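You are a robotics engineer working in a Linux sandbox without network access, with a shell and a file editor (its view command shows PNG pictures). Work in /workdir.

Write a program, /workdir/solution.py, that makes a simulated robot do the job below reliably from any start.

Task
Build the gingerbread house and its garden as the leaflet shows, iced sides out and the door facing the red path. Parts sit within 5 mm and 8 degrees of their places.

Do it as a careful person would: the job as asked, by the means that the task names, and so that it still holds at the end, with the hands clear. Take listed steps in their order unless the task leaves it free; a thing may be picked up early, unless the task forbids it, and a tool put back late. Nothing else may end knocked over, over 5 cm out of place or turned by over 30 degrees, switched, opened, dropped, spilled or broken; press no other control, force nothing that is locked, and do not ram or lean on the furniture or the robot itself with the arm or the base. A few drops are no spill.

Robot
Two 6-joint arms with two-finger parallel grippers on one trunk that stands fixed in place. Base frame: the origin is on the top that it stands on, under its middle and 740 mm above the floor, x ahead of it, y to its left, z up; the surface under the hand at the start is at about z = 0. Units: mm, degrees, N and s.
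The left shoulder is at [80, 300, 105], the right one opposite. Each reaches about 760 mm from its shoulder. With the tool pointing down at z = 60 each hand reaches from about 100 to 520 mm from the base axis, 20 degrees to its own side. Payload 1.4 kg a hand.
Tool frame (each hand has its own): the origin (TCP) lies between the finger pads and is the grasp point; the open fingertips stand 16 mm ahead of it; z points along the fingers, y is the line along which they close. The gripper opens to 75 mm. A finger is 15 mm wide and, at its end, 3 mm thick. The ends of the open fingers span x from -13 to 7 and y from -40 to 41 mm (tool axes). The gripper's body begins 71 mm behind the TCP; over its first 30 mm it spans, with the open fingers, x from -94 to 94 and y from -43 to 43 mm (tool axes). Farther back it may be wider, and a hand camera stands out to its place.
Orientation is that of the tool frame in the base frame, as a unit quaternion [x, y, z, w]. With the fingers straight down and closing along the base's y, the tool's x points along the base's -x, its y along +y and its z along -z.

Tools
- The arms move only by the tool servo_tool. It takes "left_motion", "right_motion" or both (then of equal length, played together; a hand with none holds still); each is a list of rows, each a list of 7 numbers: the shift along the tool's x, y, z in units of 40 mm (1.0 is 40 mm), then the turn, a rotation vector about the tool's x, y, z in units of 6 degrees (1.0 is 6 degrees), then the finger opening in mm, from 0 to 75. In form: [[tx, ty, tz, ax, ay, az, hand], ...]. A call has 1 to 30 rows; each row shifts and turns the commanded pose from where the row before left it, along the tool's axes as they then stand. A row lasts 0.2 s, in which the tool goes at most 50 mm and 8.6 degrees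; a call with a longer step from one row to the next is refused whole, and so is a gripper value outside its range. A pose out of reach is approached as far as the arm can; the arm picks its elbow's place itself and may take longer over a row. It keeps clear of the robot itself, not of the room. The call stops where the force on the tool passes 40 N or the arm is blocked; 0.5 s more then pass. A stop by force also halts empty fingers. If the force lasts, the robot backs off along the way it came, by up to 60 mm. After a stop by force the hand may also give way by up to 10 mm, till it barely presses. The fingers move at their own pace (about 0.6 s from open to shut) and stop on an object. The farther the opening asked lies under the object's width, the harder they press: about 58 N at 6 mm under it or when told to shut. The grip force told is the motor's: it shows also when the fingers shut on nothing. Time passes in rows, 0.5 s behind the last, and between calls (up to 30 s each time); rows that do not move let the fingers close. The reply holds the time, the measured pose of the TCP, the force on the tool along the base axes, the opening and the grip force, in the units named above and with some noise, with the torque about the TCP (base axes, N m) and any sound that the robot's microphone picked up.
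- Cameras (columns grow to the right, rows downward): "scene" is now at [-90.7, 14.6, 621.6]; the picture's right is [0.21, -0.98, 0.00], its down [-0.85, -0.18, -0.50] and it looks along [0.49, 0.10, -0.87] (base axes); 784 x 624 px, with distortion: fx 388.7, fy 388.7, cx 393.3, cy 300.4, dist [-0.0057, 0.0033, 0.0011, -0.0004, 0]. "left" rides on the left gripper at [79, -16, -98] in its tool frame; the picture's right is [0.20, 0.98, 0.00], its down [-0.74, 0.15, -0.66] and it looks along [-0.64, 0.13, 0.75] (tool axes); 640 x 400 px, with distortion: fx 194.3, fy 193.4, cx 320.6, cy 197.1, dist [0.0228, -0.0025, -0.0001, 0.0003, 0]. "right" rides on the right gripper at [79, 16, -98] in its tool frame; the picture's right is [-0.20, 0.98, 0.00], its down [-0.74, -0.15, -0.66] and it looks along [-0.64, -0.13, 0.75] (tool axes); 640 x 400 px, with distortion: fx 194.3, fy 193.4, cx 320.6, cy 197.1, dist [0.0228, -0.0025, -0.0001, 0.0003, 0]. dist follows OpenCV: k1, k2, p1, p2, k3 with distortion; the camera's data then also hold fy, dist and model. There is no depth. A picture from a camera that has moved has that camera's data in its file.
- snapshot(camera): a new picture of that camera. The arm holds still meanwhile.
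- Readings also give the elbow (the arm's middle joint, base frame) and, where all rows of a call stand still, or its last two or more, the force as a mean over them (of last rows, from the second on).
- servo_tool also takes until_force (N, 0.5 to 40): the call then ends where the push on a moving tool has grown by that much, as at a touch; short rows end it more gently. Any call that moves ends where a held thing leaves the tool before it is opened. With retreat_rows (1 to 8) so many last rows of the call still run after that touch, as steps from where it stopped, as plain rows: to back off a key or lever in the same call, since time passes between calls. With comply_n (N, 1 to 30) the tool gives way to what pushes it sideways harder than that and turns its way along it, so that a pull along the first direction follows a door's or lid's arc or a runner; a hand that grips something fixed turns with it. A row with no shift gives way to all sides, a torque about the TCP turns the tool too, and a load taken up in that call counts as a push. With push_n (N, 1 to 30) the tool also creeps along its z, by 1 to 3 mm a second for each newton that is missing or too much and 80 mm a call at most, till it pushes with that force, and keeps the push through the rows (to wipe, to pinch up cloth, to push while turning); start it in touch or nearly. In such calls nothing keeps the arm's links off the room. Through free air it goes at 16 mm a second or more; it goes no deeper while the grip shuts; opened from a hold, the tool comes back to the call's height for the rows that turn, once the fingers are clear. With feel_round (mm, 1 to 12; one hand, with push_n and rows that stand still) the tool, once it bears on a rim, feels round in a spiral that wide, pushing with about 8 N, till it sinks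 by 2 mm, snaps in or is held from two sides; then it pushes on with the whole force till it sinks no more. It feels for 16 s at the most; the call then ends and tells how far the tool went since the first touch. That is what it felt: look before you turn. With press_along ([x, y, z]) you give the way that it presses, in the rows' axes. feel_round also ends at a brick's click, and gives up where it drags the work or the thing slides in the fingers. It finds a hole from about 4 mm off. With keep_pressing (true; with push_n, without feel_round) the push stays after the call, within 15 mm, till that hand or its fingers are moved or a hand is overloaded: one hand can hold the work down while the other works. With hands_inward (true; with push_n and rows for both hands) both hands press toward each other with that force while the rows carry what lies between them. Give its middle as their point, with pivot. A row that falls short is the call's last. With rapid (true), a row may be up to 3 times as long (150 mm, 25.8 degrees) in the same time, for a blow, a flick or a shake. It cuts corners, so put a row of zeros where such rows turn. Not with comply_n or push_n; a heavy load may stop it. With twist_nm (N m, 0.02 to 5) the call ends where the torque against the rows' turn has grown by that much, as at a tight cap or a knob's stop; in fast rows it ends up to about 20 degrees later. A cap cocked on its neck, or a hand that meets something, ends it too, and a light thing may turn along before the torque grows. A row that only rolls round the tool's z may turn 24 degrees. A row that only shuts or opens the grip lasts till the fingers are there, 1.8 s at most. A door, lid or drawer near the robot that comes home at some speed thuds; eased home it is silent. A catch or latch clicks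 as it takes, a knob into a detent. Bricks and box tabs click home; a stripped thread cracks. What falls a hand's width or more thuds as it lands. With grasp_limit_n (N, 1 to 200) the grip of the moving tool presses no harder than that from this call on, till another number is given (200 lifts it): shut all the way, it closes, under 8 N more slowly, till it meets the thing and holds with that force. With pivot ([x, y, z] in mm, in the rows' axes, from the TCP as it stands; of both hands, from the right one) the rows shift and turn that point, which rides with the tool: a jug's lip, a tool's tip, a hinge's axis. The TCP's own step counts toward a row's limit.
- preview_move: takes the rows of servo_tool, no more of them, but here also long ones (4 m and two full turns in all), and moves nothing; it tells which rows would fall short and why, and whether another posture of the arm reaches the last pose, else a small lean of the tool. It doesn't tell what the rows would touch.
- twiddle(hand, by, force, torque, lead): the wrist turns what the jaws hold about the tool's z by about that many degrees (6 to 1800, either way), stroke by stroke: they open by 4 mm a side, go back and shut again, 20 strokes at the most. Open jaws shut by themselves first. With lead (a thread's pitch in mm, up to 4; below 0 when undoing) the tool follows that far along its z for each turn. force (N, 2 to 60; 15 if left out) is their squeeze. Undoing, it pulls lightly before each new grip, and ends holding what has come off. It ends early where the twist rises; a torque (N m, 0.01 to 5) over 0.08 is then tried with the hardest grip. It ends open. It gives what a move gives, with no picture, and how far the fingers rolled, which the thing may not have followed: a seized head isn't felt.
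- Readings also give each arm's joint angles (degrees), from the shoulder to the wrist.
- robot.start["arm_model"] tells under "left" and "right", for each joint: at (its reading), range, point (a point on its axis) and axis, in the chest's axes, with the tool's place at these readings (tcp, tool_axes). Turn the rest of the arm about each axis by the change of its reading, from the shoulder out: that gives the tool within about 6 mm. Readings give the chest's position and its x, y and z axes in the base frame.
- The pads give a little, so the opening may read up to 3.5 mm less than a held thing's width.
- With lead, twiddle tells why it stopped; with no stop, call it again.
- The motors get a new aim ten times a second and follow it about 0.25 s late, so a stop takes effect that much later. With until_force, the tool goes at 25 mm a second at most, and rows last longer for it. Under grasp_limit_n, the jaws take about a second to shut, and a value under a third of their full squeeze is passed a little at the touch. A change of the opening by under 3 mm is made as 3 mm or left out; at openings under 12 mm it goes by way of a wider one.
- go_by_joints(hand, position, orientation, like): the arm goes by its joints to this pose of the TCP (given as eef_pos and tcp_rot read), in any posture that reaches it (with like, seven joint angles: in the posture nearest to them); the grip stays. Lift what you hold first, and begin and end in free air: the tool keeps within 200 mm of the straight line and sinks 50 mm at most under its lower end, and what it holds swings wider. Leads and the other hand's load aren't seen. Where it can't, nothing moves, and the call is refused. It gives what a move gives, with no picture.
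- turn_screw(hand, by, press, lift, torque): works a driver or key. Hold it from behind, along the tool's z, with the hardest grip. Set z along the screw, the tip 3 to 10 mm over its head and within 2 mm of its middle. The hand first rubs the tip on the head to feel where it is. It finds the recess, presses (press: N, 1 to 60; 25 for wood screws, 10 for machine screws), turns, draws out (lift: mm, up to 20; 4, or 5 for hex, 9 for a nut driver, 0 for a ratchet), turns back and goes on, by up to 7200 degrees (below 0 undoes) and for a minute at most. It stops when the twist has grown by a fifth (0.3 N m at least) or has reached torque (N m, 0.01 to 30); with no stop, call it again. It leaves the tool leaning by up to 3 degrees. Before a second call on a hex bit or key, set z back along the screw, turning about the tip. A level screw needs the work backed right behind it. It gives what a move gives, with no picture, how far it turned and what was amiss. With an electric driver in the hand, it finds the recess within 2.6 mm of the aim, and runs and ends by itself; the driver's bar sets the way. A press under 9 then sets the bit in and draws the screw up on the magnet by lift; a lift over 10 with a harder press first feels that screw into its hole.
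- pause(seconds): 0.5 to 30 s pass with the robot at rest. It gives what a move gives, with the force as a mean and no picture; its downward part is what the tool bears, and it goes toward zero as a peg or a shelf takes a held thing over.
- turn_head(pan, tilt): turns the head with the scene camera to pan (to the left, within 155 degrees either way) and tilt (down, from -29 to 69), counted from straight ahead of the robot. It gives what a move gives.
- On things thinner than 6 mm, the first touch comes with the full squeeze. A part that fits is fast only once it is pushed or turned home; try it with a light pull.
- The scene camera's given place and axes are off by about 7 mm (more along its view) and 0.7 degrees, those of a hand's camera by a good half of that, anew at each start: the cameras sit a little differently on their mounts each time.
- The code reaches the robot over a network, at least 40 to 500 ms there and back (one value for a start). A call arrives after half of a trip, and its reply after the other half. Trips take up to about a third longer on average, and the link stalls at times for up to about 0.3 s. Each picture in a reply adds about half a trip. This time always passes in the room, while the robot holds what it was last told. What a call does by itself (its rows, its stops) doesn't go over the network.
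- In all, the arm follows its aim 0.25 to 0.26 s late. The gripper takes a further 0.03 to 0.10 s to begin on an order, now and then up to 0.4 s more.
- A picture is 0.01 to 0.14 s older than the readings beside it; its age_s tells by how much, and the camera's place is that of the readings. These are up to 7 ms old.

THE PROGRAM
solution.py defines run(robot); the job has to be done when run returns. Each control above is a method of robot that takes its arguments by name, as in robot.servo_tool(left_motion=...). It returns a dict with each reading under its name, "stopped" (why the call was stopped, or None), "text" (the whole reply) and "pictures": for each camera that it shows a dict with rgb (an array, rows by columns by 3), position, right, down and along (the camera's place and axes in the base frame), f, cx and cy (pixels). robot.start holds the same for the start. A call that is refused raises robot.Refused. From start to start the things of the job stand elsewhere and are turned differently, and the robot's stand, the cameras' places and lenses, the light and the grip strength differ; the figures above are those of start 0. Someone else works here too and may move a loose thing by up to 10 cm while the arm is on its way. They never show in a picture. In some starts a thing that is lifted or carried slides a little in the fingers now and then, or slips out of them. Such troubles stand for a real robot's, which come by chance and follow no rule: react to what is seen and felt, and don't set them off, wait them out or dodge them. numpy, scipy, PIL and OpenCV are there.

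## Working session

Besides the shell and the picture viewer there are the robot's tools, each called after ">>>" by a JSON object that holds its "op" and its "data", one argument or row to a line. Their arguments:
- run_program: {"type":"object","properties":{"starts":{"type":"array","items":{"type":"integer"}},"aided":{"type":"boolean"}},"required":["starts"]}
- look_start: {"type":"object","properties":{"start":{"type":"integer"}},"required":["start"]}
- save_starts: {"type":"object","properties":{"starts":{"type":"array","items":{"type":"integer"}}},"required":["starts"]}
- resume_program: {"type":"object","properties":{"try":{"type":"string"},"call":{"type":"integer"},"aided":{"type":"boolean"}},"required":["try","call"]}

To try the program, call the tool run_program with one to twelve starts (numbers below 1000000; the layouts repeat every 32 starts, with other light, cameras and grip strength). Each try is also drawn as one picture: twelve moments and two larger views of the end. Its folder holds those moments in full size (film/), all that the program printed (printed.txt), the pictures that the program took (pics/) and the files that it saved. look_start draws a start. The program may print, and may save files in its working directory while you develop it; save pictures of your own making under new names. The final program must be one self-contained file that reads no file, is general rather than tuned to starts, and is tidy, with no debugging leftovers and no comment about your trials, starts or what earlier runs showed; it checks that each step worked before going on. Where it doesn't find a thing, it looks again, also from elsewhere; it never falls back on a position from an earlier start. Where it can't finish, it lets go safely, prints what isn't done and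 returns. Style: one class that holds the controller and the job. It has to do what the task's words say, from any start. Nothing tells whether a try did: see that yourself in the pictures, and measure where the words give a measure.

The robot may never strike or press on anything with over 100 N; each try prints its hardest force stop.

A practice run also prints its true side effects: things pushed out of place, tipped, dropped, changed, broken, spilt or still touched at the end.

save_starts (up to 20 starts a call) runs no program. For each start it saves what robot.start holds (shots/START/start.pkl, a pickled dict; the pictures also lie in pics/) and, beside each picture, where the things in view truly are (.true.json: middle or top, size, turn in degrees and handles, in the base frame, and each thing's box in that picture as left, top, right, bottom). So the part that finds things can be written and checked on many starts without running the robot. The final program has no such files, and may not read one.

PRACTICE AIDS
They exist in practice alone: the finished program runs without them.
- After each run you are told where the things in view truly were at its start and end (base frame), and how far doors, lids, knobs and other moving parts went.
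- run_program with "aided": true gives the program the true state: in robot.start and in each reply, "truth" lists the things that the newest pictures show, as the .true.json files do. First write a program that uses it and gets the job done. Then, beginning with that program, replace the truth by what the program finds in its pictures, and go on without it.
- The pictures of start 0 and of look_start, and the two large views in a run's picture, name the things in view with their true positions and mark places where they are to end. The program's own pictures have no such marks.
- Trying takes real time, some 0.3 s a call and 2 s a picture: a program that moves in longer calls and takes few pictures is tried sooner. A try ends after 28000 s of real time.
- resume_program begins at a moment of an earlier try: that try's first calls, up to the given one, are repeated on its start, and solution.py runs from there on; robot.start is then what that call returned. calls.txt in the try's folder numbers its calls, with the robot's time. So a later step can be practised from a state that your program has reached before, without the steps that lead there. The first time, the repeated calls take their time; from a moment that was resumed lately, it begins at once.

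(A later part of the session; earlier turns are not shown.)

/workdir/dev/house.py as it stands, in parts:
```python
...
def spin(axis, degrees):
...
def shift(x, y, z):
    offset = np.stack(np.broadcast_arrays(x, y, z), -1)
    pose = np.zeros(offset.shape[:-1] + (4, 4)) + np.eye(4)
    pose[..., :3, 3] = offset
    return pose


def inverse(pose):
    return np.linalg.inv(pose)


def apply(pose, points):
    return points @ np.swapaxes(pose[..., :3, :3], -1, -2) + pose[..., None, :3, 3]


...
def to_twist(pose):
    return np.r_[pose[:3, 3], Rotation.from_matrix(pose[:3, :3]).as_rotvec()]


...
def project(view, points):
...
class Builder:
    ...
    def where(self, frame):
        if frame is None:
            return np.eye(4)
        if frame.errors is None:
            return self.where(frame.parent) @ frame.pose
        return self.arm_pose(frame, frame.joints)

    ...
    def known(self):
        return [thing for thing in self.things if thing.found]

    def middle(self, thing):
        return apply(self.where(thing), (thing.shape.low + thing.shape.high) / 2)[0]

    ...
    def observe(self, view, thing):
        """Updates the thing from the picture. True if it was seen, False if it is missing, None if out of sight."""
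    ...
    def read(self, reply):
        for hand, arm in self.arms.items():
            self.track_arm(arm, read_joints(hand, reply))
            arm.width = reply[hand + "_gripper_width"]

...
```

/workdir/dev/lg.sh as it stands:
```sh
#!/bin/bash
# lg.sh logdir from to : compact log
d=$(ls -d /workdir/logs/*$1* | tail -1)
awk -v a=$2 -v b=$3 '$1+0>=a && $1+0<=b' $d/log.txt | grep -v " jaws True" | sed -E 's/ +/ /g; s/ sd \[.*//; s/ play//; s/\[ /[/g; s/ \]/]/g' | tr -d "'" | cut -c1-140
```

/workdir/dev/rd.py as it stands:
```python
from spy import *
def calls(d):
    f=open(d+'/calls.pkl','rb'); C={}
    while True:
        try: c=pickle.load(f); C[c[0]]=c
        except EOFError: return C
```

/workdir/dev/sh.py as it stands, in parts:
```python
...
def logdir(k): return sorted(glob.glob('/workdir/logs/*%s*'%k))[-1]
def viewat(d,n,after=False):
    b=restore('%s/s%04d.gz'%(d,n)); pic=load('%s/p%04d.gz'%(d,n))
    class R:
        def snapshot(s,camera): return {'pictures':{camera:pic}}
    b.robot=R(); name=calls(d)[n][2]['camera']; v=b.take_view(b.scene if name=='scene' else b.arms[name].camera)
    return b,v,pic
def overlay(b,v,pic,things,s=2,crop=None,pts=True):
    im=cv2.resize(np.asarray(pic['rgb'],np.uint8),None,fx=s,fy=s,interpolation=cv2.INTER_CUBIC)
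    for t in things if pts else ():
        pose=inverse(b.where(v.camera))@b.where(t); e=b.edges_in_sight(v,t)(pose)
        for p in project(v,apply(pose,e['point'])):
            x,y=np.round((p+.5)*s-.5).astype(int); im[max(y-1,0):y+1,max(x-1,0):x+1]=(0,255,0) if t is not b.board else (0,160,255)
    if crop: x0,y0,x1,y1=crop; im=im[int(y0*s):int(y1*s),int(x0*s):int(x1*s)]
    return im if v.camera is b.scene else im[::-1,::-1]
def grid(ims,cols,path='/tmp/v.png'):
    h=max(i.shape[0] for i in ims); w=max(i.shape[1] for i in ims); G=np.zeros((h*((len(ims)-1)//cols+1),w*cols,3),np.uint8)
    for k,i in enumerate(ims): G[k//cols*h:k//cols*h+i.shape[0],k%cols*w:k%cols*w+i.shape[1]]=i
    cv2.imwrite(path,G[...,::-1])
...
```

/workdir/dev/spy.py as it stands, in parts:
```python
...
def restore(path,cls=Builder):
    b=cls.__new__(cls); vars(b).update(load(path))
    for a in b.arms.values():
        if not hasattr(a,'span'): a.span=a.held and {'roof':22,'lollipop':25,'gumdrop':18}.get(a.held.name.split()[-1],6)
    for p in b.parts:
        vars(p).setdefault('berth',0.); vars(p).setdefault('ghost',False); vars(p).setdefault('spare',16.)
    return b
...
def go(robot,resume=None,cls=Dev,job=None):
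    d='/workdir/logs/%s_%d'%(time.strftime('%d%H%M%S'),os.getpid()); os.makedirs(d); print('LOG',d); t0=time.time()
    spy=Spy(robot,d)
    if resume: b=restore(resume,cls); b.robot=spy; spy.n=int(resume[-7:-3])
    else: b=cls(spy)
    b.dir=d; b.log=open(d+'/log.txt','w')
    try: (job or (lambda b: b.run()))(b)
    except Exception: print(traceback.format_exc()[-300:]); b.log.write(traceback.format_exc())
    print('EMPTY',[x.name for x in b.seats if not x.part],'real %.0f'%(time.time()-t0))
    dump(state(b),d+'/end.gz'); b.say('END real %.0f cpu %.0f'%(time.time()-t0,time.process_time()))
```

View /tmp/v.png

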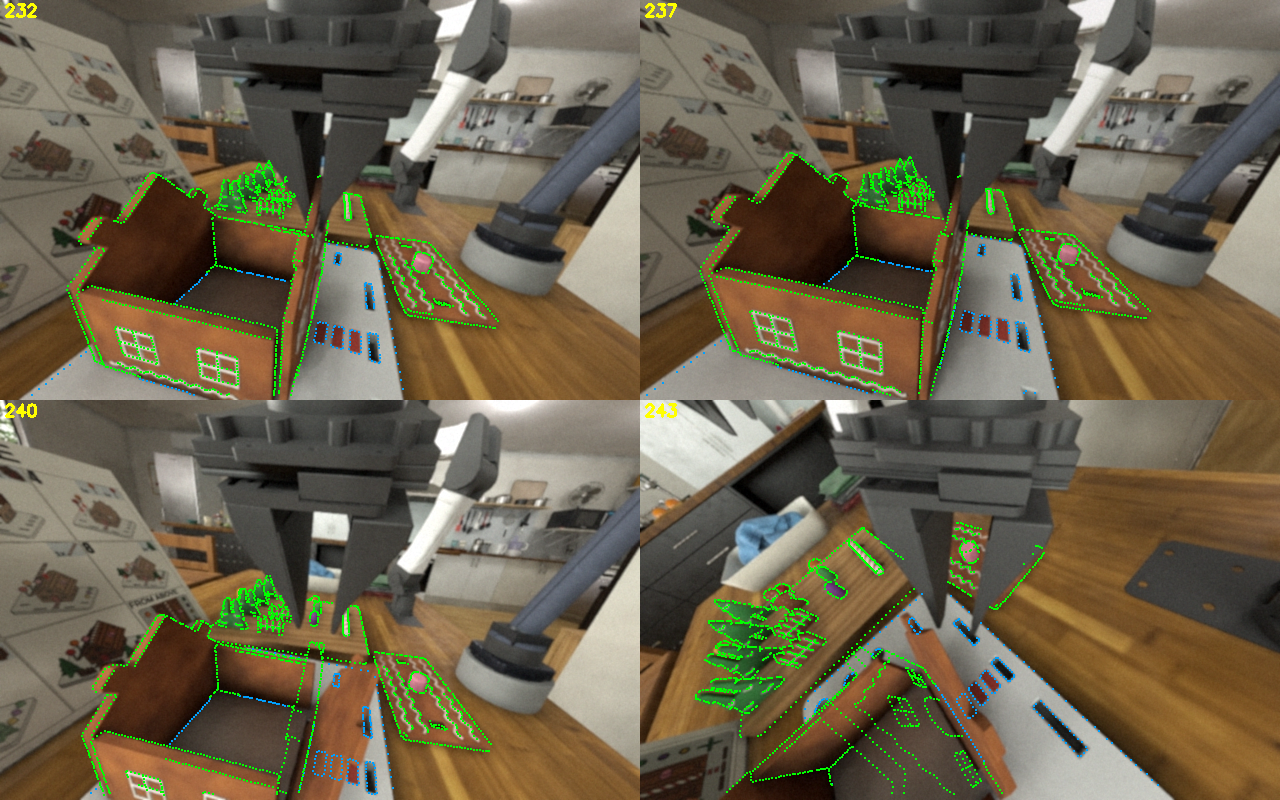

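```bash
cd /workdir/dev; ./lg.sh 7712 303 365 | grep -v "see .* board True" | cut -c1-120
```

```text
 303 see left front gable True [n102 q0.57 e16 b-1,1, n77 q0.67 e15 b1,-0] d [-0.1 1.2 0.4 -0.2 0.3 -0.3]
303 t516 PUT front gable > front gable [0.2 1. 0.2 -0.2 0.3 -0.3]
304 t516 MOVE orange lollipop [122. -567.6 10.1]
 306 travel park left 25 at [225.9 492.4 233.4] lag [4.7 2.1 -0.4] F [2.7 1.2 3.2] w 20.8 
 308 travel reaches right 11 at [131.8 -590.9 81.8] lag [6.1 0.4 0.4] F [1.7 -0.3 1.8] w 22.5 
 309 found orange lollipop right [115.2 -580.2 9.]
 311 travel reaches right 12 at [144.2 -603.3 73.2] lag [1.5 0.9 -1.3] F [-3.1 2. 0.] w 22.5 
 312 see right orange lollipop True [n94 q0.87 e43 b0,-1, n96 q0.86 e44 b0,-0] d [-1. -3.5 0.4 0.5 -0.3 -2.]
 314 travel reaches right 12 at [160.8 -570.2 70.2] lag [2.2 0.4 0.3] F [2.2 -0.1 0.6] w 22.5 
 315 see right orange lollipop True [n119 q0.79 e43 b0,-1, n109 q0.85 e48 b-0,-0] d [-0.8 -1.5 0.7 0.6 -0.8 -1.]
315 t533 plan orange lollipop right cost 11.4 spare 16 0.6s
 317 settle travel right 26 at [111.2 -551. 52.6] lag [3.3 0.3 -0.4] F [0.4 0.3 -0.4] w 41.5 
 318 see right orange lollipop True [n58 q0.84 e24 b0,-2, n58 q0.85 e25 b0,-1] d [0.6 0.2 -0.8 -0. -0.3 0.1]
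 319 settle glide right 13 at [108.9 -552.1 21.2] lag [1.3 -0.1 -0.5] F [0. -0.2 -0.8] w 41.5 
 320 see right orange lollipop True [n33 q0.83 e13 b-1,-1, n39 q0.72 e12 b-0,-1] d [0.7 -0. -0.5 0. -0.2 0.1]
 321 settle glide right 9 at [109.2 -551.4 20.8] lag [1.6 0.3 -0.7] F [-0.4 1.7 1.2] w 41.5 
 322 grip pick right 1 at [109. -551.5 20.9] lag [1.4 0.2 -0.6] F [-0.2 0.4 0.7] w 21.1 
 323 settle glide right 14 at [107.8 -551.2 40.3] lag [0. 0.7 -1.4] F [0.6 0.6 -0.3] w 21.1 
 324 see right orange lollipop True [n31 q0.66 e7 b-0,-0,1, n28 q0.69 e8 b-0,-0,1] d [-0.5 -0. 0.1 2.5 -0.2 -0.3]
 327 settle travel right 42 at [432.2 -136.3 99.9] lag [-1.1 -1.4 -1.3] F [-0.1 -0.2 -0.3] w 21.1 
 328 see right orange lollipop True [n33 q0.69 e9 b0,0,1, n26 q0.79 e10 b0,0,1] d [-0.1 0.2 0.3 -0.3 0.1 0.1]
 329 settle glide right 11 at [432.7 -136.1 86.1] lag [-0.6 -0.8 0.2] F [-0.5 -0.3 -0.1] w 21.1 
 330 see right orange lollipop True [n31 q0.72 e10 b0,-0,1, n24 q0.76 e8 b0,0,1] d [-0. 0. 0.1 -0.1 0.3 0.]
 331 settle glide right 9 at [433.3 -136.6 85.5] lag [0. -1.2 -0.2] F [-0.2 -2.3 -0.4] w 21.1 
 332 see right orange lollipop True [n30 q0.71 e9 b0,-0,1, n31 q0.74 e10 b-0,0,1] d [-0. 0. -0.1 -0. 0.1 0.1]
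 333 settle glide right 9 at [433.8 -135.2 85.9] lag [0.3 0.3 0.1] F [0.4 -0.8 0.] w 21.1 
 334 see right orange lollipop True [n30 q0.68 e8 b0,-0,1, n31 q0.68 e8 b0,-0,1] d [-0. 0. 0. -0.1 0. -0.]
 335 settle glide right 9 at [434.2 -136.3 86.] lag [0.8 -0.7 0.2] F [-1.9 -2.6 -1.2] w 21.1 
 336 settle glide right 16 at [433.8 -135.3 78.7] lag [0.2 0.3 6.1] F [-0.4 -2.2 0.3] w 21.1 
 336 height [9.1] of 11 [0.5 0.3 9.1 -0.1 -1. 0.2]
 337 settle glide right 12 at [432.8 -135.1 84.8] lag [-0.6 0.5 -0.9] F [-1.5 -1.4 -0.4] w 21.1 
 338 see right orange lollipop True [n32 q0.70 e9 b0,-0,1, n24 q0.78 e9 b0,0,1] d [-0. 0. 0.1 0.1 0.1 -0.]
 340 travel reaches left 19 at [513.6 42.2 154.2] lag [-1.9 5.8 3.7] F [0.2 0.9 0.3] w 20.8 
 341 see left orange lollipop True [n28 q0.69 e8 b-0,0,-0, n26 q0.65 e6 b-0,0,-0] d [-0.9 0.8 -0.3 -0.9 -1. -0.]
 342 second_opinion insert left 19 at [224.1 492.9 233.9] lag [2.2 1.9 -0.2] F [2.3 0.5 3.3] w 20.8 
 343 see right orange lollipop True [n31 q0.68 e8 b0,-0,1, n31 q0.73 e10 b0,-0,1] d [0.7 -0.7 0. 0.8 0.9 0.2]
 344 settle glide right 9 at [434.7 -136.3 86.] lag [-0. 0.1 0.2] F [-0.1 0.6 -0.2] w 21.1 
 345 see right orange lollipop True [n33 q0.63 e7 b0,-0,1, n28 q0.75 e10 b0,-0,1] d [0. -0. 0. 0.1 0.1 0.1]
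 346 settle glide right 9 at [435.2 -135. 86.2] lag [0.4 1.5 0.5] F [0.5 2. 0.5] w 21.1 
 347 see right orange lollipop True [n32 q0.69 e9 b0,-0,1, n28 q0.79 e11 b0,0,1] d [0. 0. 0.2 0.1 0.1 -0.1]
 348 settle glide right 9 at [433.8 -136.4 84.2] lag [-0.9 0.1 -1.4] F [-1.9 -3.5 -0.7] w 21.1 
 349 see right orange lollipop True [n32 q0.72 e10 b0,0,1, n29 q0.80 e11 b0,0,1] d [0. 0. 0. 0.1 0.1 -0.1]
 350 settle glide right 9 at [435.4 -136.1 86.7] lag [0.7 0.4 1.1] F [0.7 0.6 0.5] w 21.1 
 351 settle glide right 16 at [435.2 -136. 78.8] lag [0.4 0.5 6.4] F [-0.2 0.3 2.2] w 21.1 
 351 height [9.4] of 11 [0.6 0.6 9.4 -0.1 -0.9 0.2]
 352 settle glide right 12 at [433.5 -137.1 83.5] lag [-1.1 -0.6 -2.2] F [-0.6 -1.1 -1.1] w 21.1 
 353 see right orange lollipop True [n32 q0.72 e10 b-0,0,1, n26 q0.79 e10 b0,0,1] d [-0. 0. 0. -0.1 -0. 0.]
 354 settle glide right 9 at [435.6 -136.7 85.7] lag [1.1 -0.3 0.2] F [0.5 -0.9 0.] w 21.1 
 355 see right orange lollipop True [n33 q0.66 e8 b0,0,1, n29 q0.76 e10 b0,-0,1] d [0. 0. 0.1 -0.1 -0. -0.1]
 356 settle glide right 9 at [432.8 -136.7 85.1] lag [-1.7 -0.2 -0.4] F [0. -2.7 0.3] w 21.1 
 357 see right orange lollipop True [n33 q0.74 e11 b0,0,1, n30 q0.81 e12 b0,0,1] d [-0. 0. 0. 0.1 0.1 -0.1]
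 358 settle glide right 9 at [435.3 -136. 86.5] lag [0.6 0.4 1.3] F [2. 4.1 -1.1] w 21.1 
 359 see right orange lollipop True [n33 q0.75 e11 b0,-0,1, n54 q0.62 e11 b-0,0,1] d [0. 0. 0.1 0. 0. -0.1]
 360 settle glide right 9 at [434.3 -136.4 85.5] lag [-0.3 0.1 0.2] F [-1.3 -2.7 -1.3] w 21.1 
 361 settle glide right 16 at [435.9 -136.2 78.9] lag [1.1 0.2 6.7] F [1.1 1.6 0.8] w 21.1 
 361 height [9.7] of 11 [1.3 0.4 9.7 -0.1 -0.9 0.1]
 362 settle glide right 12 at [434.4 -136.7 84.6] lag [-0.2 -0.2 -0.8] F [-1. -0.9 -1.2] w 21.1 
 363 see right orange lollipop True [n33 q0.68 e9 b0,0,1, n28 q0.76 e10 b0,-0,1] d [-0. 0. 0. 0. 0. -0.2]
 364 settle glide right 9 at [435.7 -136.4 85.1] lag [1.2 -0.1 -0.2] F [0.4 0.5 -0.6] w 21.1 
 365 see right orange lollipop True [n34 q0.66 e9 b0,-0,1, n28 q0.79 e10 b0,-0,1] d [0. 0. -0. 0.1 0.1 -0.1]
```

```bash
cd /workdir/dev; cat roofchk.py; grep -n "lollipop\|LOLLIPOP\|BALL" ../src/2_shapes.py
```

```text
from sh import *
import sys
def tr(C,n,name): return [t for t in C[n][3].get('truth',[]) if t['name']==name]
def check(k,lo=0,hi=9999):
    d=logdir(k); C=calls(d)
    for n in sorted(C):
        if not lo<=n<=hi or C[n][1]!='snapshot' or C[n][2]['camera']=='scene': continue
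        b=restore('%s/s%04d.gz'%(d,n)); A=[a for a in b.arms.values() if a.held and a.held.name=='roof']
        if not A or b.middle(A[0].held)[2]<95 or not tr(C,n,'snow board') or not tr(C,n,'roof panel'): continue
        b,v,pic=viewat(d,n); a=[a for a in b.arms.values() if a.held][0]; p=a.held
        for t in b.things: t.shape=SHAPES[t.name]
        if length((b.middle(p)-b.middle(b.board))[:2])>90: continue
        b.observe(v,b.board); b.loosen(p,p.slack); r=b.fit(v,p)
        if not r: continue
        b.accept(v,p,r); B=tr(C,n,'snow board')[0]; Bp=shift(*B['centre'])@shift(0,0,9)@spin('z',to_twist(b.where(b.board))[5]/DEGREE)
        R=min(tr(C,n,'roof panel'),key=lambda t:length(t['centre']-b.middle(p))); true=apply(inverse(Bp),np.array(R['centre']))[0]
        E=inverse(b.where(b.board))@b.where(p); est=apply(E,np.array([0,0,6.5]))[0]; s=np.sign(est[1]); ax=spin('x',-45*s)[:3,:3]
        jaw=(inverse(b.where(b.board))@b.where(a))[:3,1]; cam=(inverse(b.where(b.board))@b.where(v.camera))[:3,3]
        print(k,n,v.camera.name[0],'q%.2f'%r.quality,'true',(true-[WALL_X,0,RIDGE])@ax-[0,s*47,12.5],'err',(est-true)@ax,'jawX %.2f'%jaw[0],'cam',((cam-est)@ax).round(),[(g[0],t['tilt'],round(apply(inverse(Bp),np.array(t['centre']))[0,0]-x,1)) for g,x in zip(('back gable','front gable'),GABLE_X) for t in tr(C,n,g)])
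if __name__=='__main__': check(sys.argv[1],*map(int,sys.argv[2:]))
191:LOLLIPOP_HOLES = {"orange": (76.5, 108.0), "red": (21.7, 108.1)}
193:BALL, LOLLIPOP_TIP, GUMDROP_HALF = 12.5, 55.5, 14.5
200:    slots += [arc(x, y, 3.6, 0, 330, 12) for x, y in LOLLIPOP_HOLES.values()]
229:def lollipop_shape(colour):
231:    return shape(lathe(arc(0, 0, BALL, -90, 90, 13).clip([0, -99]), colour),
232:                 lathe([(0, -LOLLIPOP_TIP), (3.1, -LOLLIPOP_TIP), (3.1, -BALL), (0, -BALL)], "white"))
271:    **{colour + " lollipop": lollipop_shape(colour) for colour in LOLLIPOP_HOLES},
```

```bash
cd /workdir/dev; cat > lolchk.py <<'E'
from sh import *
def tr(C,n,name): return [t for t in C[n][3].get('truth') or [] if t['name']==name]
def check(k):
    d=logdir(k); C=calls(d); L=open(d+'/log.txt').read().split('\n'); out=[]
    for l in L:
        if ' height ' not in l: continue
        n=int(l.split()[0]); m=max(i for i in range(n) if os.path.exists('%s/s%04d.gz'%(d,i)))
        b=restore('%s/s%04d.gz'%(d,m)); A=[a for a in b.arms.values() if a.held and 'lolli' in a.held.name]
        if not A or 'of 11' not in l or m==n: continue
        a=A[0]; p=a.held; b.read(C[n][3]); T=tr(C,n,p.name); B=tr(C,n,'snow board')
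        if not T or not B: out.append('%d ? %s'%(n,l.split()[2])); continue
        Bp=shift(*B[0]['centre'])@shift(0,0,9)@spin('z',to_twist(b.where(b.board))[5]/DEGREE); hole=np.r_[LOLLIPOP_HOLES[p.name.split()[0]],0]
        true=apply(inverse(Bp),np.array(T[0]['centre']))[0]-hole+[2,0,0]; E=inverse(b.where(b.board))@b.where(p)
        est=apply(E,np.array([0,0,-21.5]))[0]-hole; tip=apply(E,np.array([0,0,-55.5]))[0]-hole
        out.append('%d %s%s true %s t%d y%d est %s tip %s tool %s'%(n,a.name[0],p.name[0],true,T[0]['tilt'],T[0]['yaw'],est,tip,b.where(a)[:3,2].round(1)))
    print('\n'.join(re.sub(' +',' ',o) for o in out))
import re
if __name__=='__main__':
    for k in sys.argv[1:]: print(k); check(k)
E
python lolchk.py 7712 7717; python - <<'E'
from rd import *
C=calls('/workdir/logs/30222706_7712')
print([t for t in C[336][3]['truth'] if 'lolli' in t['name']])
E
```

```text
7712
[{'name': 'red lollipop', 'centre': [291.0, -731.0, 8.0], 'size': [25.0, 25.0, 68.0], 'yaw': 36.0, 'tilt': 81, 'foot_top_z': [-13.0, 29.0]}]Traceback (most recent call last):
  File "/workdir/dev/lolchk.py", line 19, in <module>
    for k in sys.argv[1:]: print(k); check(k)
                                     ~~~~~^^^
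  File "/workdir/dev/lolchk.py", line 10, in check
    a=A[0]; p=a.held; b.read(C[n][3]); T=tr(C,n,p.name); B=tr(C,n,'snow board')
                      ~~~~~~^^^^^^^^^
  File "/workdir/dev/house.py", line 1409, in read
    self.track_arm(arm, read_joints(hand, reply))
                        ~~~~~~~~~~~^^^^^^^^^^^^^
  File "/workdir/dev/house.py", line 170, in read_joints
    side, given = SIDES[hand], reply[hand + "_joint angles"]
                               ~~~~~^^^^^^^^^^^^^^^^^^^^^^^^
KeyError: 'left_joint angles'
```

```bash
cd /workdir/dev; sed -i "s/if not A or 'of 11' not in l or m==n: continue/if not A or 'of 11' not in l or C[n][1]=='snapshot': continue/" lolchk.py; python lolchk.py 7712 7717 7741 7697 7732 7721
```

```text
7712
336 ? [9.1]
351 ro true [-1.9 2.8 34. ] t4 y17 est [ 0.6 0.5 32.3] tip [ 1.1 0.4 -1.7] tool [ 0.5 -0.6 -0.6]
361 ro true [-0.9 2.9 34. ] t4 y17 est [ 1.8 0.2 32.8] tip [ 2.4 0.1 -1.2] tool [ 0.5 -0.6 -0.6]
371 ro true [ 0.1 3.1 37. ] t4 y17 est [ 2. 0.4 35.7] tip [2. 0.4 1.7] tool [ 0.5 -0.6 -0.6]
372 ro true [ 1.1 3.2 34. ] t4 y17 est [ 3.7 -0.4 32.6] tip [ 4.2 -0.6 -1.4] tool [ 0.5 -0.6 -0.6]
381 ro true [-5. 2.4 37. ] t4 y18 est [-1.8 -0.5 35.7] tip [-1.9 -0.7 1.7] tool [ 0.5 -0.6 -0.6]
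382 ro true [-3.1 3.7 34. ] t4 y18 est [ 0.3 0.6 32.7] tip [ 0.9 0.3 -1.3] tool [ 0.5 -0.6 -0.6]
397 ro true [-1.5 5.1 38. ] t4 y18 est [ 0.5 2.7 36.1] tip [0.5 2.8 2.1] tool [ 0.5 -0.6 -0.6]
398 ro true [-1.3 4.1 34. ] t4 y18 est [ 0.8 1.9 32.5] tip [ 1.2 1.9 -1.5] tool [ 0.5 -0.6 -0.6]
408 ro true [-3.8 0.7 37. ] t3 y18 est [-1. -1.6 35.5] tip [-1.1 -1.7 1.5] tool [ 0.5 -0.6 -0.6]
409 ro true [-2.8 0.8 33. ] t3 y18 est [ 0.8 -2.1 31.6] tip [ 1.1 -2.5 -2.4] tool [ 0.5 -0.6 -0.6]
410 ro true [-2.8 0.8 33. ] t3 y18 est [ 0.7 -1.5 31.2] tip [ 1.3 -2.1 -2.8] tool [ 0.5 -0.6 -0.6]
421 ro true [ 0.9 2.5 38. ] t3 y18 est [ 3.6 -0.5 35.7] tip [ 3.4 -0.8 1.7] tool [ 0.5 -0.6 -0.6]
422 ro true [ 1.8 2.6 34. ] t3 y18 est [ 4.9 0.3 32.1] tip [ 5.4 -0. -1.9] tool [ 0.5 -0.6 -0.6]
432 ro true [-6.4 4.3 38. ] t3 y18 est [-3.9 1.9 36. ] tip [-4. 1.9 2. ] tool [ 0.5 -0.6 -0.6]
433 ro true [-6.2 3.3 34. ] t4 y19 est [-2.8 0.4 32.3] tip [-2.4 0.4 -1.7] tool [ 0.5 -0.6 -0.6]
481 ro true [-2.6 1.5 30. ] t2 y16 est [ 0.1 -0. 28.2] tip [ 0.3 -0.1 -5.8] tool [ 0.4 -0.5 -0.8]
482 ro true [-2.6 1.5 23. ] t1 y16 est [-0.2 -0.7 22.2] tip [ -0.2 -0.8 -11.8] tool [ 0.4 -0.5 -0.8]
554 lr true [-4.6 1.3 29. ] t3 y56 est [ 0.5 -0.5 28.5] tip [ 0.7 -0.6 -5.5] tool [ 0.3 -0.6 -0.7]
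555 lr true [-4.6 1.3 26. ] t4 y56 est [ 0.2 -0.9 25.8] tip [ 0.4 -1. -8.2] tool [ 0.3 -0.6 -0.7]
7717
319 ? [10.7]
329 ? [10.8]
339 ? [10.2]
349 ? [12.6]
350 ? [10.2]
355 ? [13.4]
356 ? [9.9]
371 ? [13.1]
372 ? [11.4]
382 ? [13.4]
383 ? [11.5]
393 ? [12.3]
394 ? [11.6]
399 ? [12.4]
400 ? [11.9]
453 lo true [ 4.6 -2.9 34. ] t3 y52 est [ 2.2 -3.1 33.8] tip [ 2.8 -3.9 -0.2] tool [ 0.4 -0.8 -0.5]
468 ? [9.8]
477 ? [10.4]
487 ? [13.3]
488 ? [10.1]
498 ? [13.1]
499 ? [9.9]
509 lo true [ 0.6 3.8 38. ] t9 y53 est [ 0.6 2. 37.6] tip [0.7 2. 3.6] tool [ 0.4 -0.7 -0.5]
510 lo true [ 1.6 3.6 34. ] t10 y53 est [ 2.1 0.3 33.1] tip [ 2.5 -0.3 -0.9] tool [ 0.4 -0.8 -0.5]
520 lo true [-1.9 1.1 37. ] t12 y51 est [-1.2 -1.6 36. ] tip [-1.4 -1.5 2. ] tool [ 0.4 -0.8 -0.5]
521 lo true [ 0.1 0.8 34. ] t13 y51 est [ 0.8 -3.9 32.9] tip [ 0.9 -4.6 -1.1] tool [ 0.4 -0.8 -0.5]
531 lo true [ 5. 6.1 37. ] t15 y50 est [ 5.6 0.5 36.2] tip [5.6 0.5 2.2] tool [ 0.4 -0.8 -0.5]
532 lo true [ 4.7 4.1 34. ] t16 y50 est [ 6.1 -1.3 32.2] tip [ 6.5 -1.8 -1.8] tool [ 0.4 -0.8 -0.5]
542 lo true [-8.2 6.2 36. ] t17 y48 est [-6.1 -0.8 35.2] tip [-6.1 -0.9 1.2] tool [ 0.3 -0.8 -0.5]
543 lo true [-5.2 5.7 33. ] t18 y48 est [-2.7 -2. 31.8] tip [-2.2 -2.8 -2.2] tool [ 0.4 -0.8 -0.5]
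544 lo true [-3.5 3.4 32. ] t23 y47 est [-0.5 -5.6 29.9] tip [-0.1 -6.9 -4. ] tool [ 0.3 -0.8 -0.5]
601 ? [4.2]
602 ? [-0.9]
672 rr true [ 2.2 1.8 34. ] t5 y124 est [ 0.6 1. 33.9] tip [ 1. 1.5 -0.1] tool [ 0.9 0.2 -0.4]
687 rr true [-0.1 0.2 27. ] t1 y126 est [ 0.4 -1. 27.3] tip [ 0.4 -1.1 -6.7] tool [ 0.8 0.2 -0.5]
688 rr true [-0.1 0.2 23. ] t1 y126 est [ 0.6 -0.9 23.1] tip [ 0.7 -0.9 -10.9] tool [ 0.9 0.2 -0.5]
7741
390 ? [9.3]
405 ? [10.1]
415 ? [10.2]
425 ? [16.2]
426 ? [9.2]
436 ? [16.]
437 ? [9.2]
452 ? [18.4]
453 ? [9.8]
463 ? [12.3]
464 ? [9.1]
474 ? [15.4]
475 ? [9.4]
485 ? [14.8]
486 ? [9.7]
540 ? [7.6]
541 ? [2.]
612 lr true [ 0.2 -0.5 34. ] t4 y5 est [ 1.4 -2.6 32.9] tip [ 1.9 -3.6 -1.1] tool [ 0.4 -0.7 -0.6]
629 lr true [ 0.1 0.5 34. ] t7 y5 est [ 3. -2.3 34.7] tip [ 3.9 -3.3 0.8] tool [ 0.4 -0.7 -0.6]
639 lr true [-0.1 2.5 34. ] t11 y6 est [ 3. -2.3 34. ] tip [ 3.7 -3.3 0. ] tool [ 0.4 -0.7 -0.6]
648 lr true [-1.2 4.4 35. ] t12 y6 est [ 1.8 -0.2 35.5] tip [ 1.8 -0.5 1.5] tool [ 0.3 -0.7 -0.7]
649 lr true [-0.1 3.5 34. ] t15 y6 est [ 4.4 -1.3 33.1] tip [ 5.2 -2.1 -0.9] tool [ 0.4 -0.7 -0.6]
659 lr true [-7. 4. 36.] t16 y5 est [-2.5 -1.4 35.5] tip [-2.5 -1.5 1.5] tool [ 0.4 -0.7 -0.6]
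660 lr true [-5. 4.1 33. ] t17 y6 est [ 0.2 -2.2 32.8] tip [ 0.8 -3.1 -1.1] tool [ 0.4 -0.7 -0.6]
674 lr true [-2.6 5.2 36. ] t11 y5 est [-0.4 0.3 35.4] tip [-0.4 0.3 1.4] tool [ 0.4 -0.8 -0.5]
675 lr true [-0.6 4.3 34. ] t12 y6 est [ 2.3 -0.8 33.3] tip [ 2.9 -1.7 -0.6] tool [ 0.4 -0.8 -0.5]
685 lr true [-3.6 3.1 36. ] t14 y6 est [ 0.2 -1.7 36.2] tip [ 0.2 -1.7 2.2] tool [ 0.4 -0.8 -0.5]
686 lr true [-2.6 2.2 34. ] t15 y6 est [ 2. -3.2 33.2] tip [ 2.7 -4. -0.8] tool [ 0.4 -0.8 -0.5]
695 lr true [ 2.2 5.5 36. ] t12 y6 est [ 5.2 0.5 36.2] tip [5.2 0.4 2.2] tool [ 0.4 -0.8 -0.4]
696 lr true [ 2.3 4.5 34. ] t14 y7 est [ 6.6 -1.1 33.5] tip [ 7.2 -1.9 -0.5] tool [ 0.4 -0.8 -0.4]
703 lr true [-7.8 4.9 35. ] t15 y7 est [-3.4 0.1 36. ] tip [-3.4 0.1 2. ] tool [ 0.4 -0.8 -0.4]
704 lr true [-5.8 5. 34. ] t16 y8 est [-1.8 -0.8 33.4] tip [-1.4 -1.6 -0.5] tool [ 0.4 -0.8 -0.4]
759 lr true [ 3.6 -4.4 34. ] t0 y6 est [ 3.6 -1.8 34.1] tip [ 4.2 -2.2 0.1] tool [ 0.4 -0.8 -0.4]
769 lr true [ 0.7 -2.6 34. ] t8 y5 est [ 3.5 -3.4 33.8] tip [ 4.1 -3.9 -0.2] tool [ 0.4 -0.8 -0.5]
778 lr true [-1.4 -0.7 34. ] t13 y5 est [ 3.5 -2.6 33.6] tip [ 4.5 -3.3 -0.4] tool [ 0.4 -0.8 -0.5]
787 lr true [-5.5 3. 34. ] t13 y5 est [ 0.4 -0.4 35.6] tip [ 0.2 -0.6 1.6] tool [ 0.4 -0.8 -0.5]
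788 lr true [-2.5 2.2 34. ] t16 y5 est [ 4.5 -3.3 33.7] tip [ 5.1 -4.2 -0.3] tool [ 0.4 -0.8 -0.5]
798 lr true [-12. 9.6 35. ] t18 y5 est [-2.4 1.4 36.8] tip [-2.4 1.5 2.8] tool [ 0.4 -0.8 -0.5]
799 lr true [-10.9 7.7 33. ] t22 y5 est [ 0.7 -1.4 33.9] tip [ 1.5 -2.3 -0.1] tool [ 0.4 -0.8 -0.4]
813 lr true [-16.2 16.3 33. ] t19 y3 est [-0.3 0.4 38.2] tip [-0.4 0.1 4.2] tool [ 0.4 -0.8 -0.4]
814 lr true [-15.1 15.4 33. ] t22 y4 est [ 2.1 -0.8 36.8] tip [ 2.5 -1.6 2.9] tool [ 0.4 -0.8 -0.4]
821 lr true [-17.2 18.3 36. ] t21 y3 est [ 0.5 0.5 41.9] tip [0.6 0.6 7.9] tool [ 0.4 -0.9 -0.3]
822 lr true [-16.3 19.3 35. ] t20 y3 est [ 1.9 1.7 41.8] tip [2. 1.6 7.8] tool [ 0.4 -0.9 -0.3]
832 lr true [-16.4 20.3 36. ] t20 y3 est [ 3.6 -0.2 42.9] tip [ 3.2 -0.5 8.9] tool [ 0.4 -0.9 -0.3]
833 lr true [-15.4 20.4 35. ] t20 y4 est [ 4.4 0.4 41.6] tip [3.9 0.1 7.6] tool [ 0.4 -0.9 -0.3]
843 lr true [-17.6 20.3 38. ] t19 y3 est [ 1.6 -0.7 45.3] tip [ 2.4 -1.2 11.3] tool [ 0.4 -0.9 -0.3]
844 lr true [-16.6 21.3 39. ] t19 y4 est [ 1.4 -0.8 43.6] tip [ 1.9 -1.7 9.7] tool [ 0.4 -0.9 -0.3]
900 lr true [ 1.2 0.5 34. ] t3 y89 est [ 4.7 -1.3 35. ] tip [ 6.1 -1.4 1. ] tool [ 0.8 -0.4 -0.4]
915 lr true [-2.7 0.2 29. ] t4 y88 est [ 3.1 -0.8 30. ] tip [ 3.8 -0.8 -4. ] tool [ 0.8 -0.4 -0.4]
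916 lr true [-2.7 0.2 23. ] t5 y88 est [ 2.3 -0.1 24.8] tip [ 2.9 -0.1 -9.2] tool [ 0.8 -0.4 -0.4]
7697
404 ? [10.7]
419 ? [3.9]
420 ? [0.9]
494 lr true [ 3.4 -0.9 34. ] t7 y53 est [ 3. -0.2 31.3] tip [ 3.6 -0.4 -2.7] tool [ 0.4 -0.7 -0.6]
495 lr true [ 4.5 -1.9 34. ] t7 y53 est [ 3. -1.4 31. ] tip [ 3.9 -2.1 -3. ] tool [ 0.4 -0.7 -0.5]
510 lr true [ 1.1 0.1 34. ] t5 y54 est [ 0.5 -0.8 31.8] tip [ 0.8 -1.6 -2.2] tool [ 0.4 -0.7 -0.6]
511 lr true [ 2.1 -0.9 34. ] t3 y54 est [ 1.7 -2.4 31.7] tip [ 2.7 -3.6 -2.3] tool [ 0.4 -0.7 -0.5]
522 lr true [ 2.2 0.1 34. ] t1 y55 est [ 2. -0.7 31.4] tip [ 2.6 -1.2 -2.6] tool [ 0.4 -0.7 -0.6]
523 lr true [ 4.2 0.2 34. ] t2 y55 est [ 4.5 -1.6 31.3] tip [ 5.5 -2.5 -2.7] tool [ 0.5 -0.7 -0.5]
534 lr true [ 2.1 2.1 39. ] t1 y55 est [ 2.5 0.7 36.1] tip [2.5 0.6 2.1] tool [ 0.4 -0.7 -0.6]
535 lr true [ 5.2 1.2 34. ] t1 y55 est [ 5.4 -1.4 31.9] tip [ 6.2 -2.2 -2.1] tool [ 0.5 -0.7 -0.5]
544 lr true [-1.7 2.1 39. ] t2 y56 est [-1.3 0.4 36.8] tip [-1.2 0.4 2.8] tool [ 0.4 -0.7 -0.6]
545 lr true [-1.7 1.1 34. ] t1 y55 est [-1.6 -1.3 31.4] tip [-1.1 -1.7 -2.6] tool [ 0.4 -0.7 -0.6]
546 lr true [-0.7 0.1 25. ] t1 y55 est [-0.7 -1.3 22.7] tip [ -0.5 -1.3 -11.3] tool [ 0.4 -0.7 -0.6]
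7732
333 ? [2.6]
334 ? [-1.4]
373 lr true [ 0.1 -0.6 25. ] t1 y34 est [-0. -1. 25.4] tip [-0.1 -1.1 -8.6] tool [ 0.4 -0.7 -0.6]
374 lr true [ 1.2 0.4 22. ] t1 y35 est [ 0.7 0.2 21.9] tip [ 0.5 -0. -12.1] tool [ 0.4 -0.7 -0.6]
1336 lr true [ 9.4 -17.8 58. ] t106 y-168 est [ 1.3 -0.2 28.4] tip [ 1.4 -0.3 -5.6] tool [ 0.2 -0.7 -0.6]
1337 lr true [ 8.4 -16.7 55. ] t111 y-171 est [ 0.7 0.5 22.8] tip [ 0.7 0.4 -11.2] tool [ 0.2 -0.7 -0.7]
1380 lr true [ -2.6 -16.5 60. ] t116 y-180 est [ 1.2 0.9 27.1] tip [ 1.6 1.2 -6.9] tool [ 0.4 -0.8 -0.5]
1381 lr true [ -0.6 -16.5 60. ] t115 y-180 est [ 4. 1.1 27.3] tip [ 5.1 1.3 -6.7] tool [ 0.4 -0.8 -0.5]
1392 lr true [ -2.7 -16.4 60. ] t116 y-180 est [ 0.5 0.9 27.8] tip [ 0.8 0.9 -6.1] tool [ 0.4 -0.8 -0.5]
1393 lr true [ -0.7 -15.5 60. ] t116 y-180 est [ 3.5 1.2 27.4] tip [ 4.2 1.1 -6.6] tool [ 0.4 -0.8 -0.5]
1403 lr true [ -3.7 -17.4 60. ] t115 y-180 est [-1.3 -0.1 27.3] tip [-1.2 -0.1 -6.7] tool [ 0.4 -0.7 -0.5]
1404 lr true [ -1.7 -16.5 58. ] t115 y-180 est [ 1.8 0.3 25.8] tip [ 2.5 0.3 -8.2] tool [ 0.4 -0.8 -0.5]
1463 lr true [ 8.8 -1.7 41. ] t5 y-146 est [ 9.6 -3.8 39.7] tip [11.6 -4.8 5.8] tool [ 0.6 -0.6 -0.5]
1478 lr true [ 3.9 1.4 40. ] t9 y-146 est [ 7.1 -2.5 39.6] tip [ 8.8 -3.1 5.6] tool [ 0.7 -0.6 -0.4]
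1531 lr true [ 0.8 1.5 26. ] t1 y-175 est [-0.7 0.1 26.2] tip [-0.9 -0.1 -7.8] tool [ 0.4 -0.8 -0.5]
1532 lr true [ 0.8 1.5 22. ] t1 y-176 est [-0.7 0.5 22.5] tip [ -0.9 0.3 -11.5] tool [ 0.4 -0.8 -0.5]
1805 lo true [ 0.2 1.2 29. ] t1 y-127 est [ 0.4 -2.2 28.9] tip [ 0.7 -2.6 -5. ] tool [ 0.5 -0.8 -0.5]
1806 lo true [ 0.2 0.2 23. ] t1 y-127 est [ 0.1 -1. 23.2] tip [ 0.2 -1.2 -10.8] tool [ 0.5 -0.7 -0.5]
7721
372 ? [11.]
384 ro true [ 4.1 1.9 34. ] t3 y129 est [ 4.5 2. 34. ] tip [5.6 2.5 0. ] tool [ 0.8 0.2 -0.6]
393 ro true [ 5.3 1.7 34. ] t3 y129 est [ 4. 3. 33.9] tip [ 4.6 3.4 -0.1] tool [ 0.8 0.2 -0.5]
398 ro true [ 2.3 -1.3 35. ] t2 y129 est [ 0.8 -0.3 35.5] tip [ 0.8 -0.3 1.5] tool [ 0.8 0.2 -0.6]
399 ro true [ 7.4 1.6 34. ] t2 y129 est [ 6. 3. 33.9] tip [ 6.8 3.5 -0.1] tool [ 0.8 0.2 -0.5]
406 ro true [-0.6 -1.3 36. ] t1 y129 est [-0.5 -0.2 36.7] tip [-0.5 -0.2 2.7] tool [ 0.8 0.2 -0.6]
407 ro true [ 0.4 -0.3 27. ] t1 y129 est [-0.5 0.4 27.5] tip [-0.2 0.6 -6.5] tool [ 0.8 0.2 -0.5]
408 ro true [ 1.4 -0.3 22. ] t1 y129 est [ 0.7 1.2 22.4] tip [ 0.9 1.4 -11.6] tool [ 0.8 0.2 -0.6]
```

```bash
cd /workdir/dev; python sh.py 7712 334 341 349 359 s=4 'crop=(240,130,400,250)'
```

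```text
(no output)
```

View /tmp/v.png

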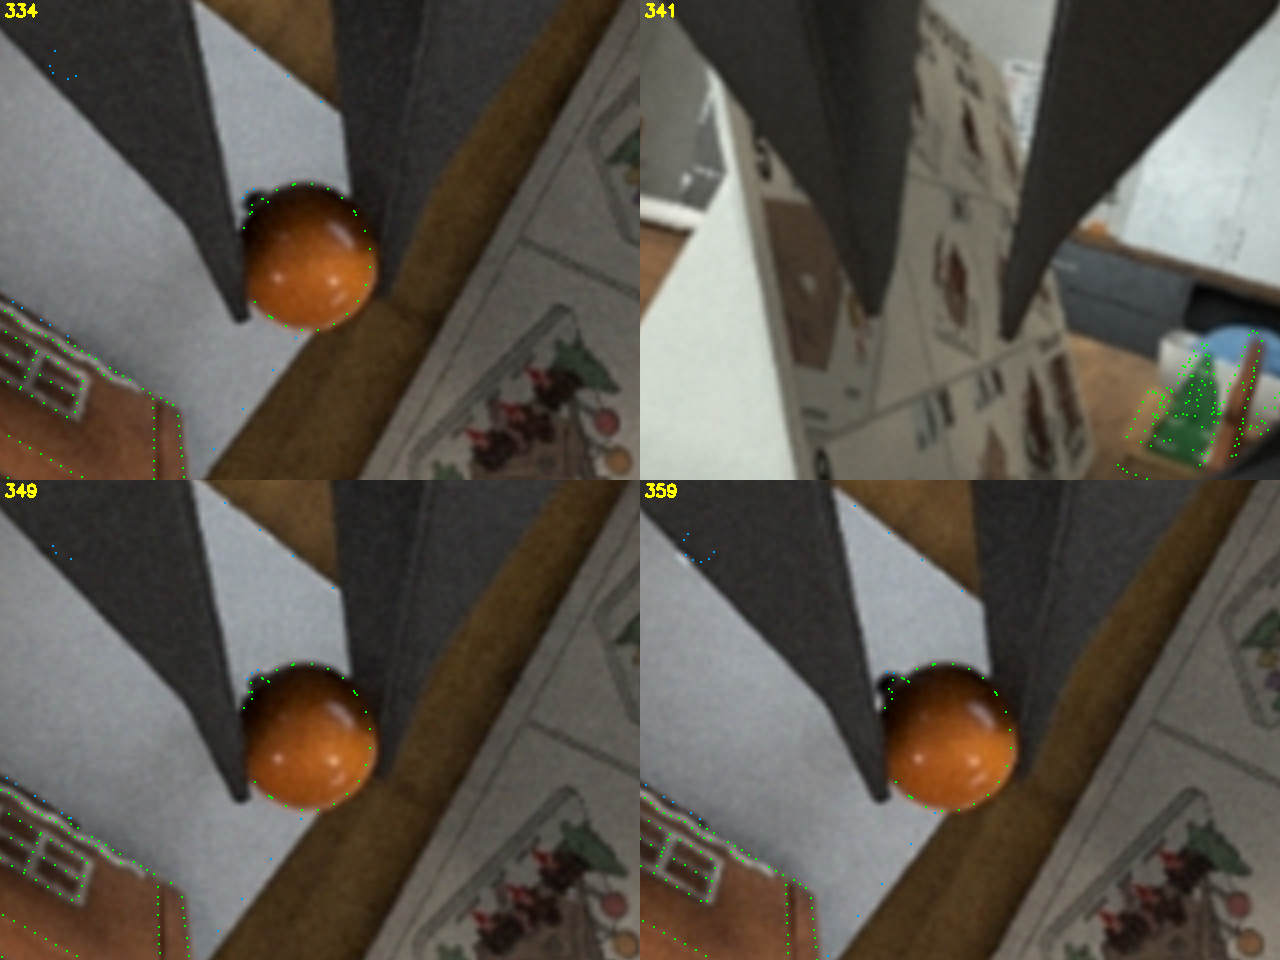

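```bash
cd /workdir/dev; cat > shp.py <<'E'
# shp.py logid calls... : crops about the held part (or name=...), raw above, overlay below
from sh import *
d=logdir(sys.argv[1]); opt={a.split('=')[0]:eval(a.split('=')[1]) for a in sys.argv[2:] if '=' in a}; top=[];bot=[]
for n in [int(a) for a in sys.argv[2:] if '=' not in a]:
    b,v,pic=viewat(d,n); p=[q for q in b.things if q.name==opt['name']][opt.get('k',0)] if 'name' in opt else [a.held for a in b.arms.values() if a.held][0]
    if opt.get('fit',1):
        for t in (b.board,p): b.observe(v,t)
    c=project(v,apply(inverse(b.where(v.camera)),b.middle(p)))[0]; r=opt.get('r',50); x0=int(np.clip(c[0]-r,0,640-2*r)); y0=int(np.clip(c[1]-r,0,400-2*r)); s=opt.get('w',320)/2/r
    for L,pts in((top,0),(bot,1)):
        im=np.ascontiguousarray(overlay(b,v,pic,b.known(),s,(x0,y0,x0+2*r,y0+2*r),pts)); cv2.putText(im,str(n),(4,16),0,.55,(255,255,0),2); L.append(im)
grid(top+bot,len(top))
E
for l in 7712 7717 7741 7697 7721 7732; do echo $l $(grep -B1 second_opinion /workdir/logs/*$l/log.txt | grep lolli | awk '{print $1}'); done; python shp.py 7712 341 387 480 553
```

```text
7712 341 387
7717 324 361 458 504 677
7741 395 442 618 665 764 804 905
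7697 409 501
7721 377
7732 1387 1468Traceback (most recent call last):
  File "/workdir/dev/shp.py", line 5, in <module>
    b,v,pic=viewat(d,n); p=[q for q in b.things if q.name==opt['name']][opt.get('k',0)] if 'name' in opt else [a.held for a in b.arms.values() if a.held][0]
            ~~~~~~^^^^^
  File "/workdir/dev/sh.py", line 7, in viewat
    b=restore('%s/s%04d.gz'%(d,n)); pic=load('%s/p%04d.gz'%(d,n))
  File "/workdir/dev/spy.py", line 21, in restore
    b=cls.__new__(cls); vars(b).update(load(path))
                                       ~~~~^^^^^^
  File "/workdir/dev/spy.py", line 18, in load
    with gzip.open(path,'rb') as f: return U(f).load()
         ~~~~~~~~~^^^^^^^^^^^
    binary_file = GzipFile(filename, gz_mode, compresslevel)
    fileobj = self.myfileobj = builtins.open(filename, mode or 'rb')
                               ~~~~~~~~~~~~~^^^^^^^^^^^^^^^^^^^^^^^^
FileNotFoundError: [Errno 2] No such file or directory: '/workdir/logs/30222706_7712/s0553.gz'
```

View /tmp/v.png

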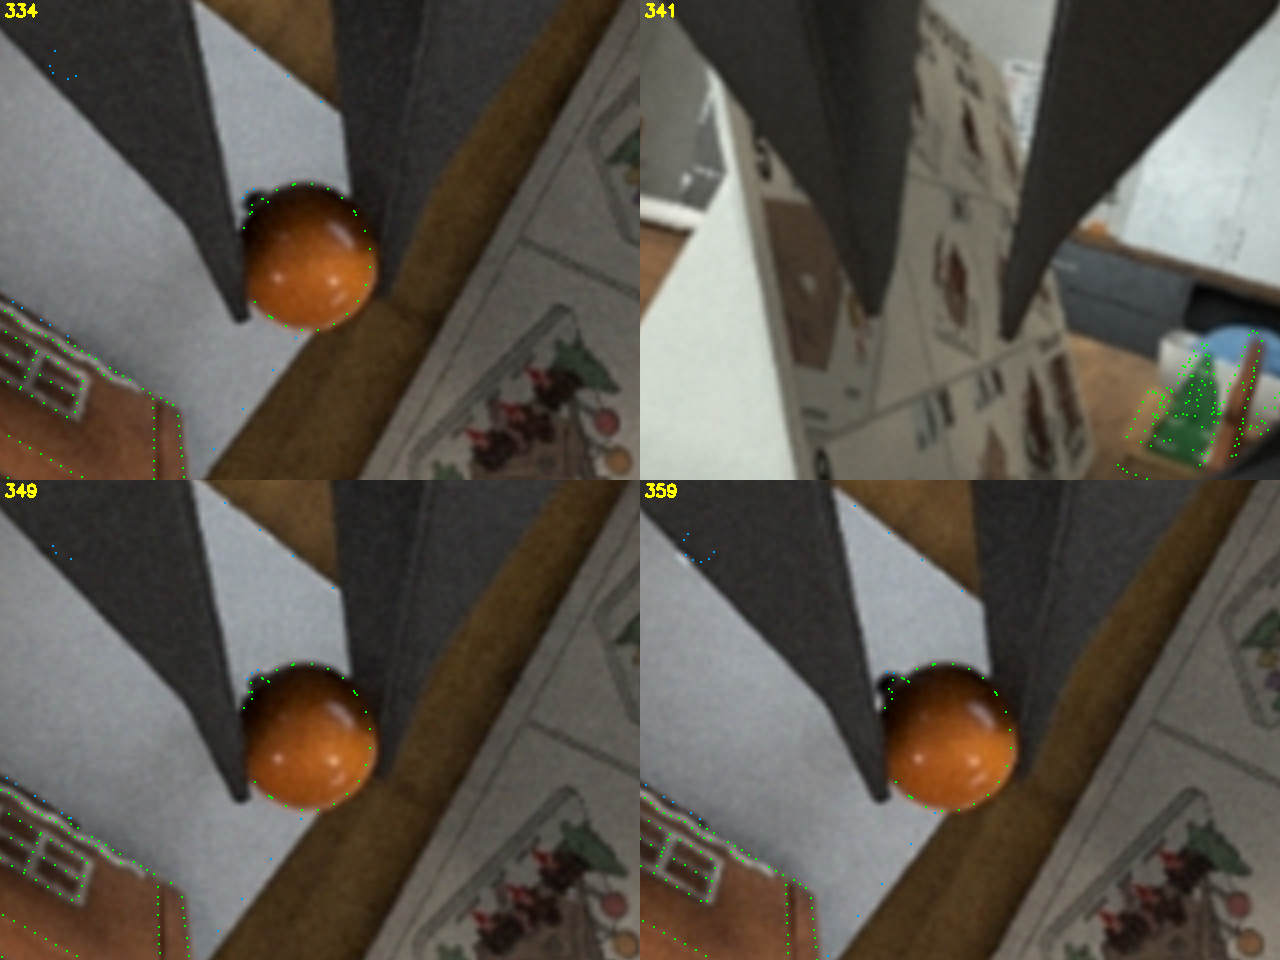

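```bash
cd /workdir/dev; cat > shp.py <<'E'
# shp.py log:call ... : crops about the held part (or name=...), raw above, overlay below
from sh import *
opt={a.split('=')[0]:eval(a.split('=')[1]) for a in sys.argv[1:] if '=' in a}; top=[];bot=[]
for a in [a for a in sys.argv[1:] if '=' not in a]:
    if ':' in a: d=logdir(a.split(':')[0])
    n=int(a.split(':')[-1])
    while not os.path.exists('%s/s%04d.gz'%(d,n)): n-=1
    b,v,pic=viewat(d,n); p=[q for q in b.things if q.name==opt['name']][opt.get('k',0)] if 'name' in opt else [a.held for a in b.arms.values() if a.held][0]
    if opt.get('fit',1):
        for t in (b.board,p): b.observe(v,t)
    c=project(v,apply(inverse(b.where(v.camera)),b.middle(p)))[0]; r=opt.get('r',50); x0=int(np.clip(c[0]-r,0,640-2*r)); y0=int(np.clip(c[1]-r,0,400-2*r)); s=opt.get('w',320)/2/r
    for L,pts in((top,0),(bot,1)):
        im=np.ascontiguousarray(overlay(b,v,pic,b.known(),s,(x0,y0,x0+2*r,y0+2*r),pts)); cv2.putText(im,'%d %s'%(n,v.camera.name[0]),(4,16),0,.55,(255,255,0),2); L.append(im)
grid(top+bot*opt.get('bot',1),opt.get('cols',len(top)))
E
python shp.py 7712:341 7717:324 7741:618 7697:501 7717:318 7741:611 7697:493 7721:371 cols=4 r=45
```

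```text
(no output)
```

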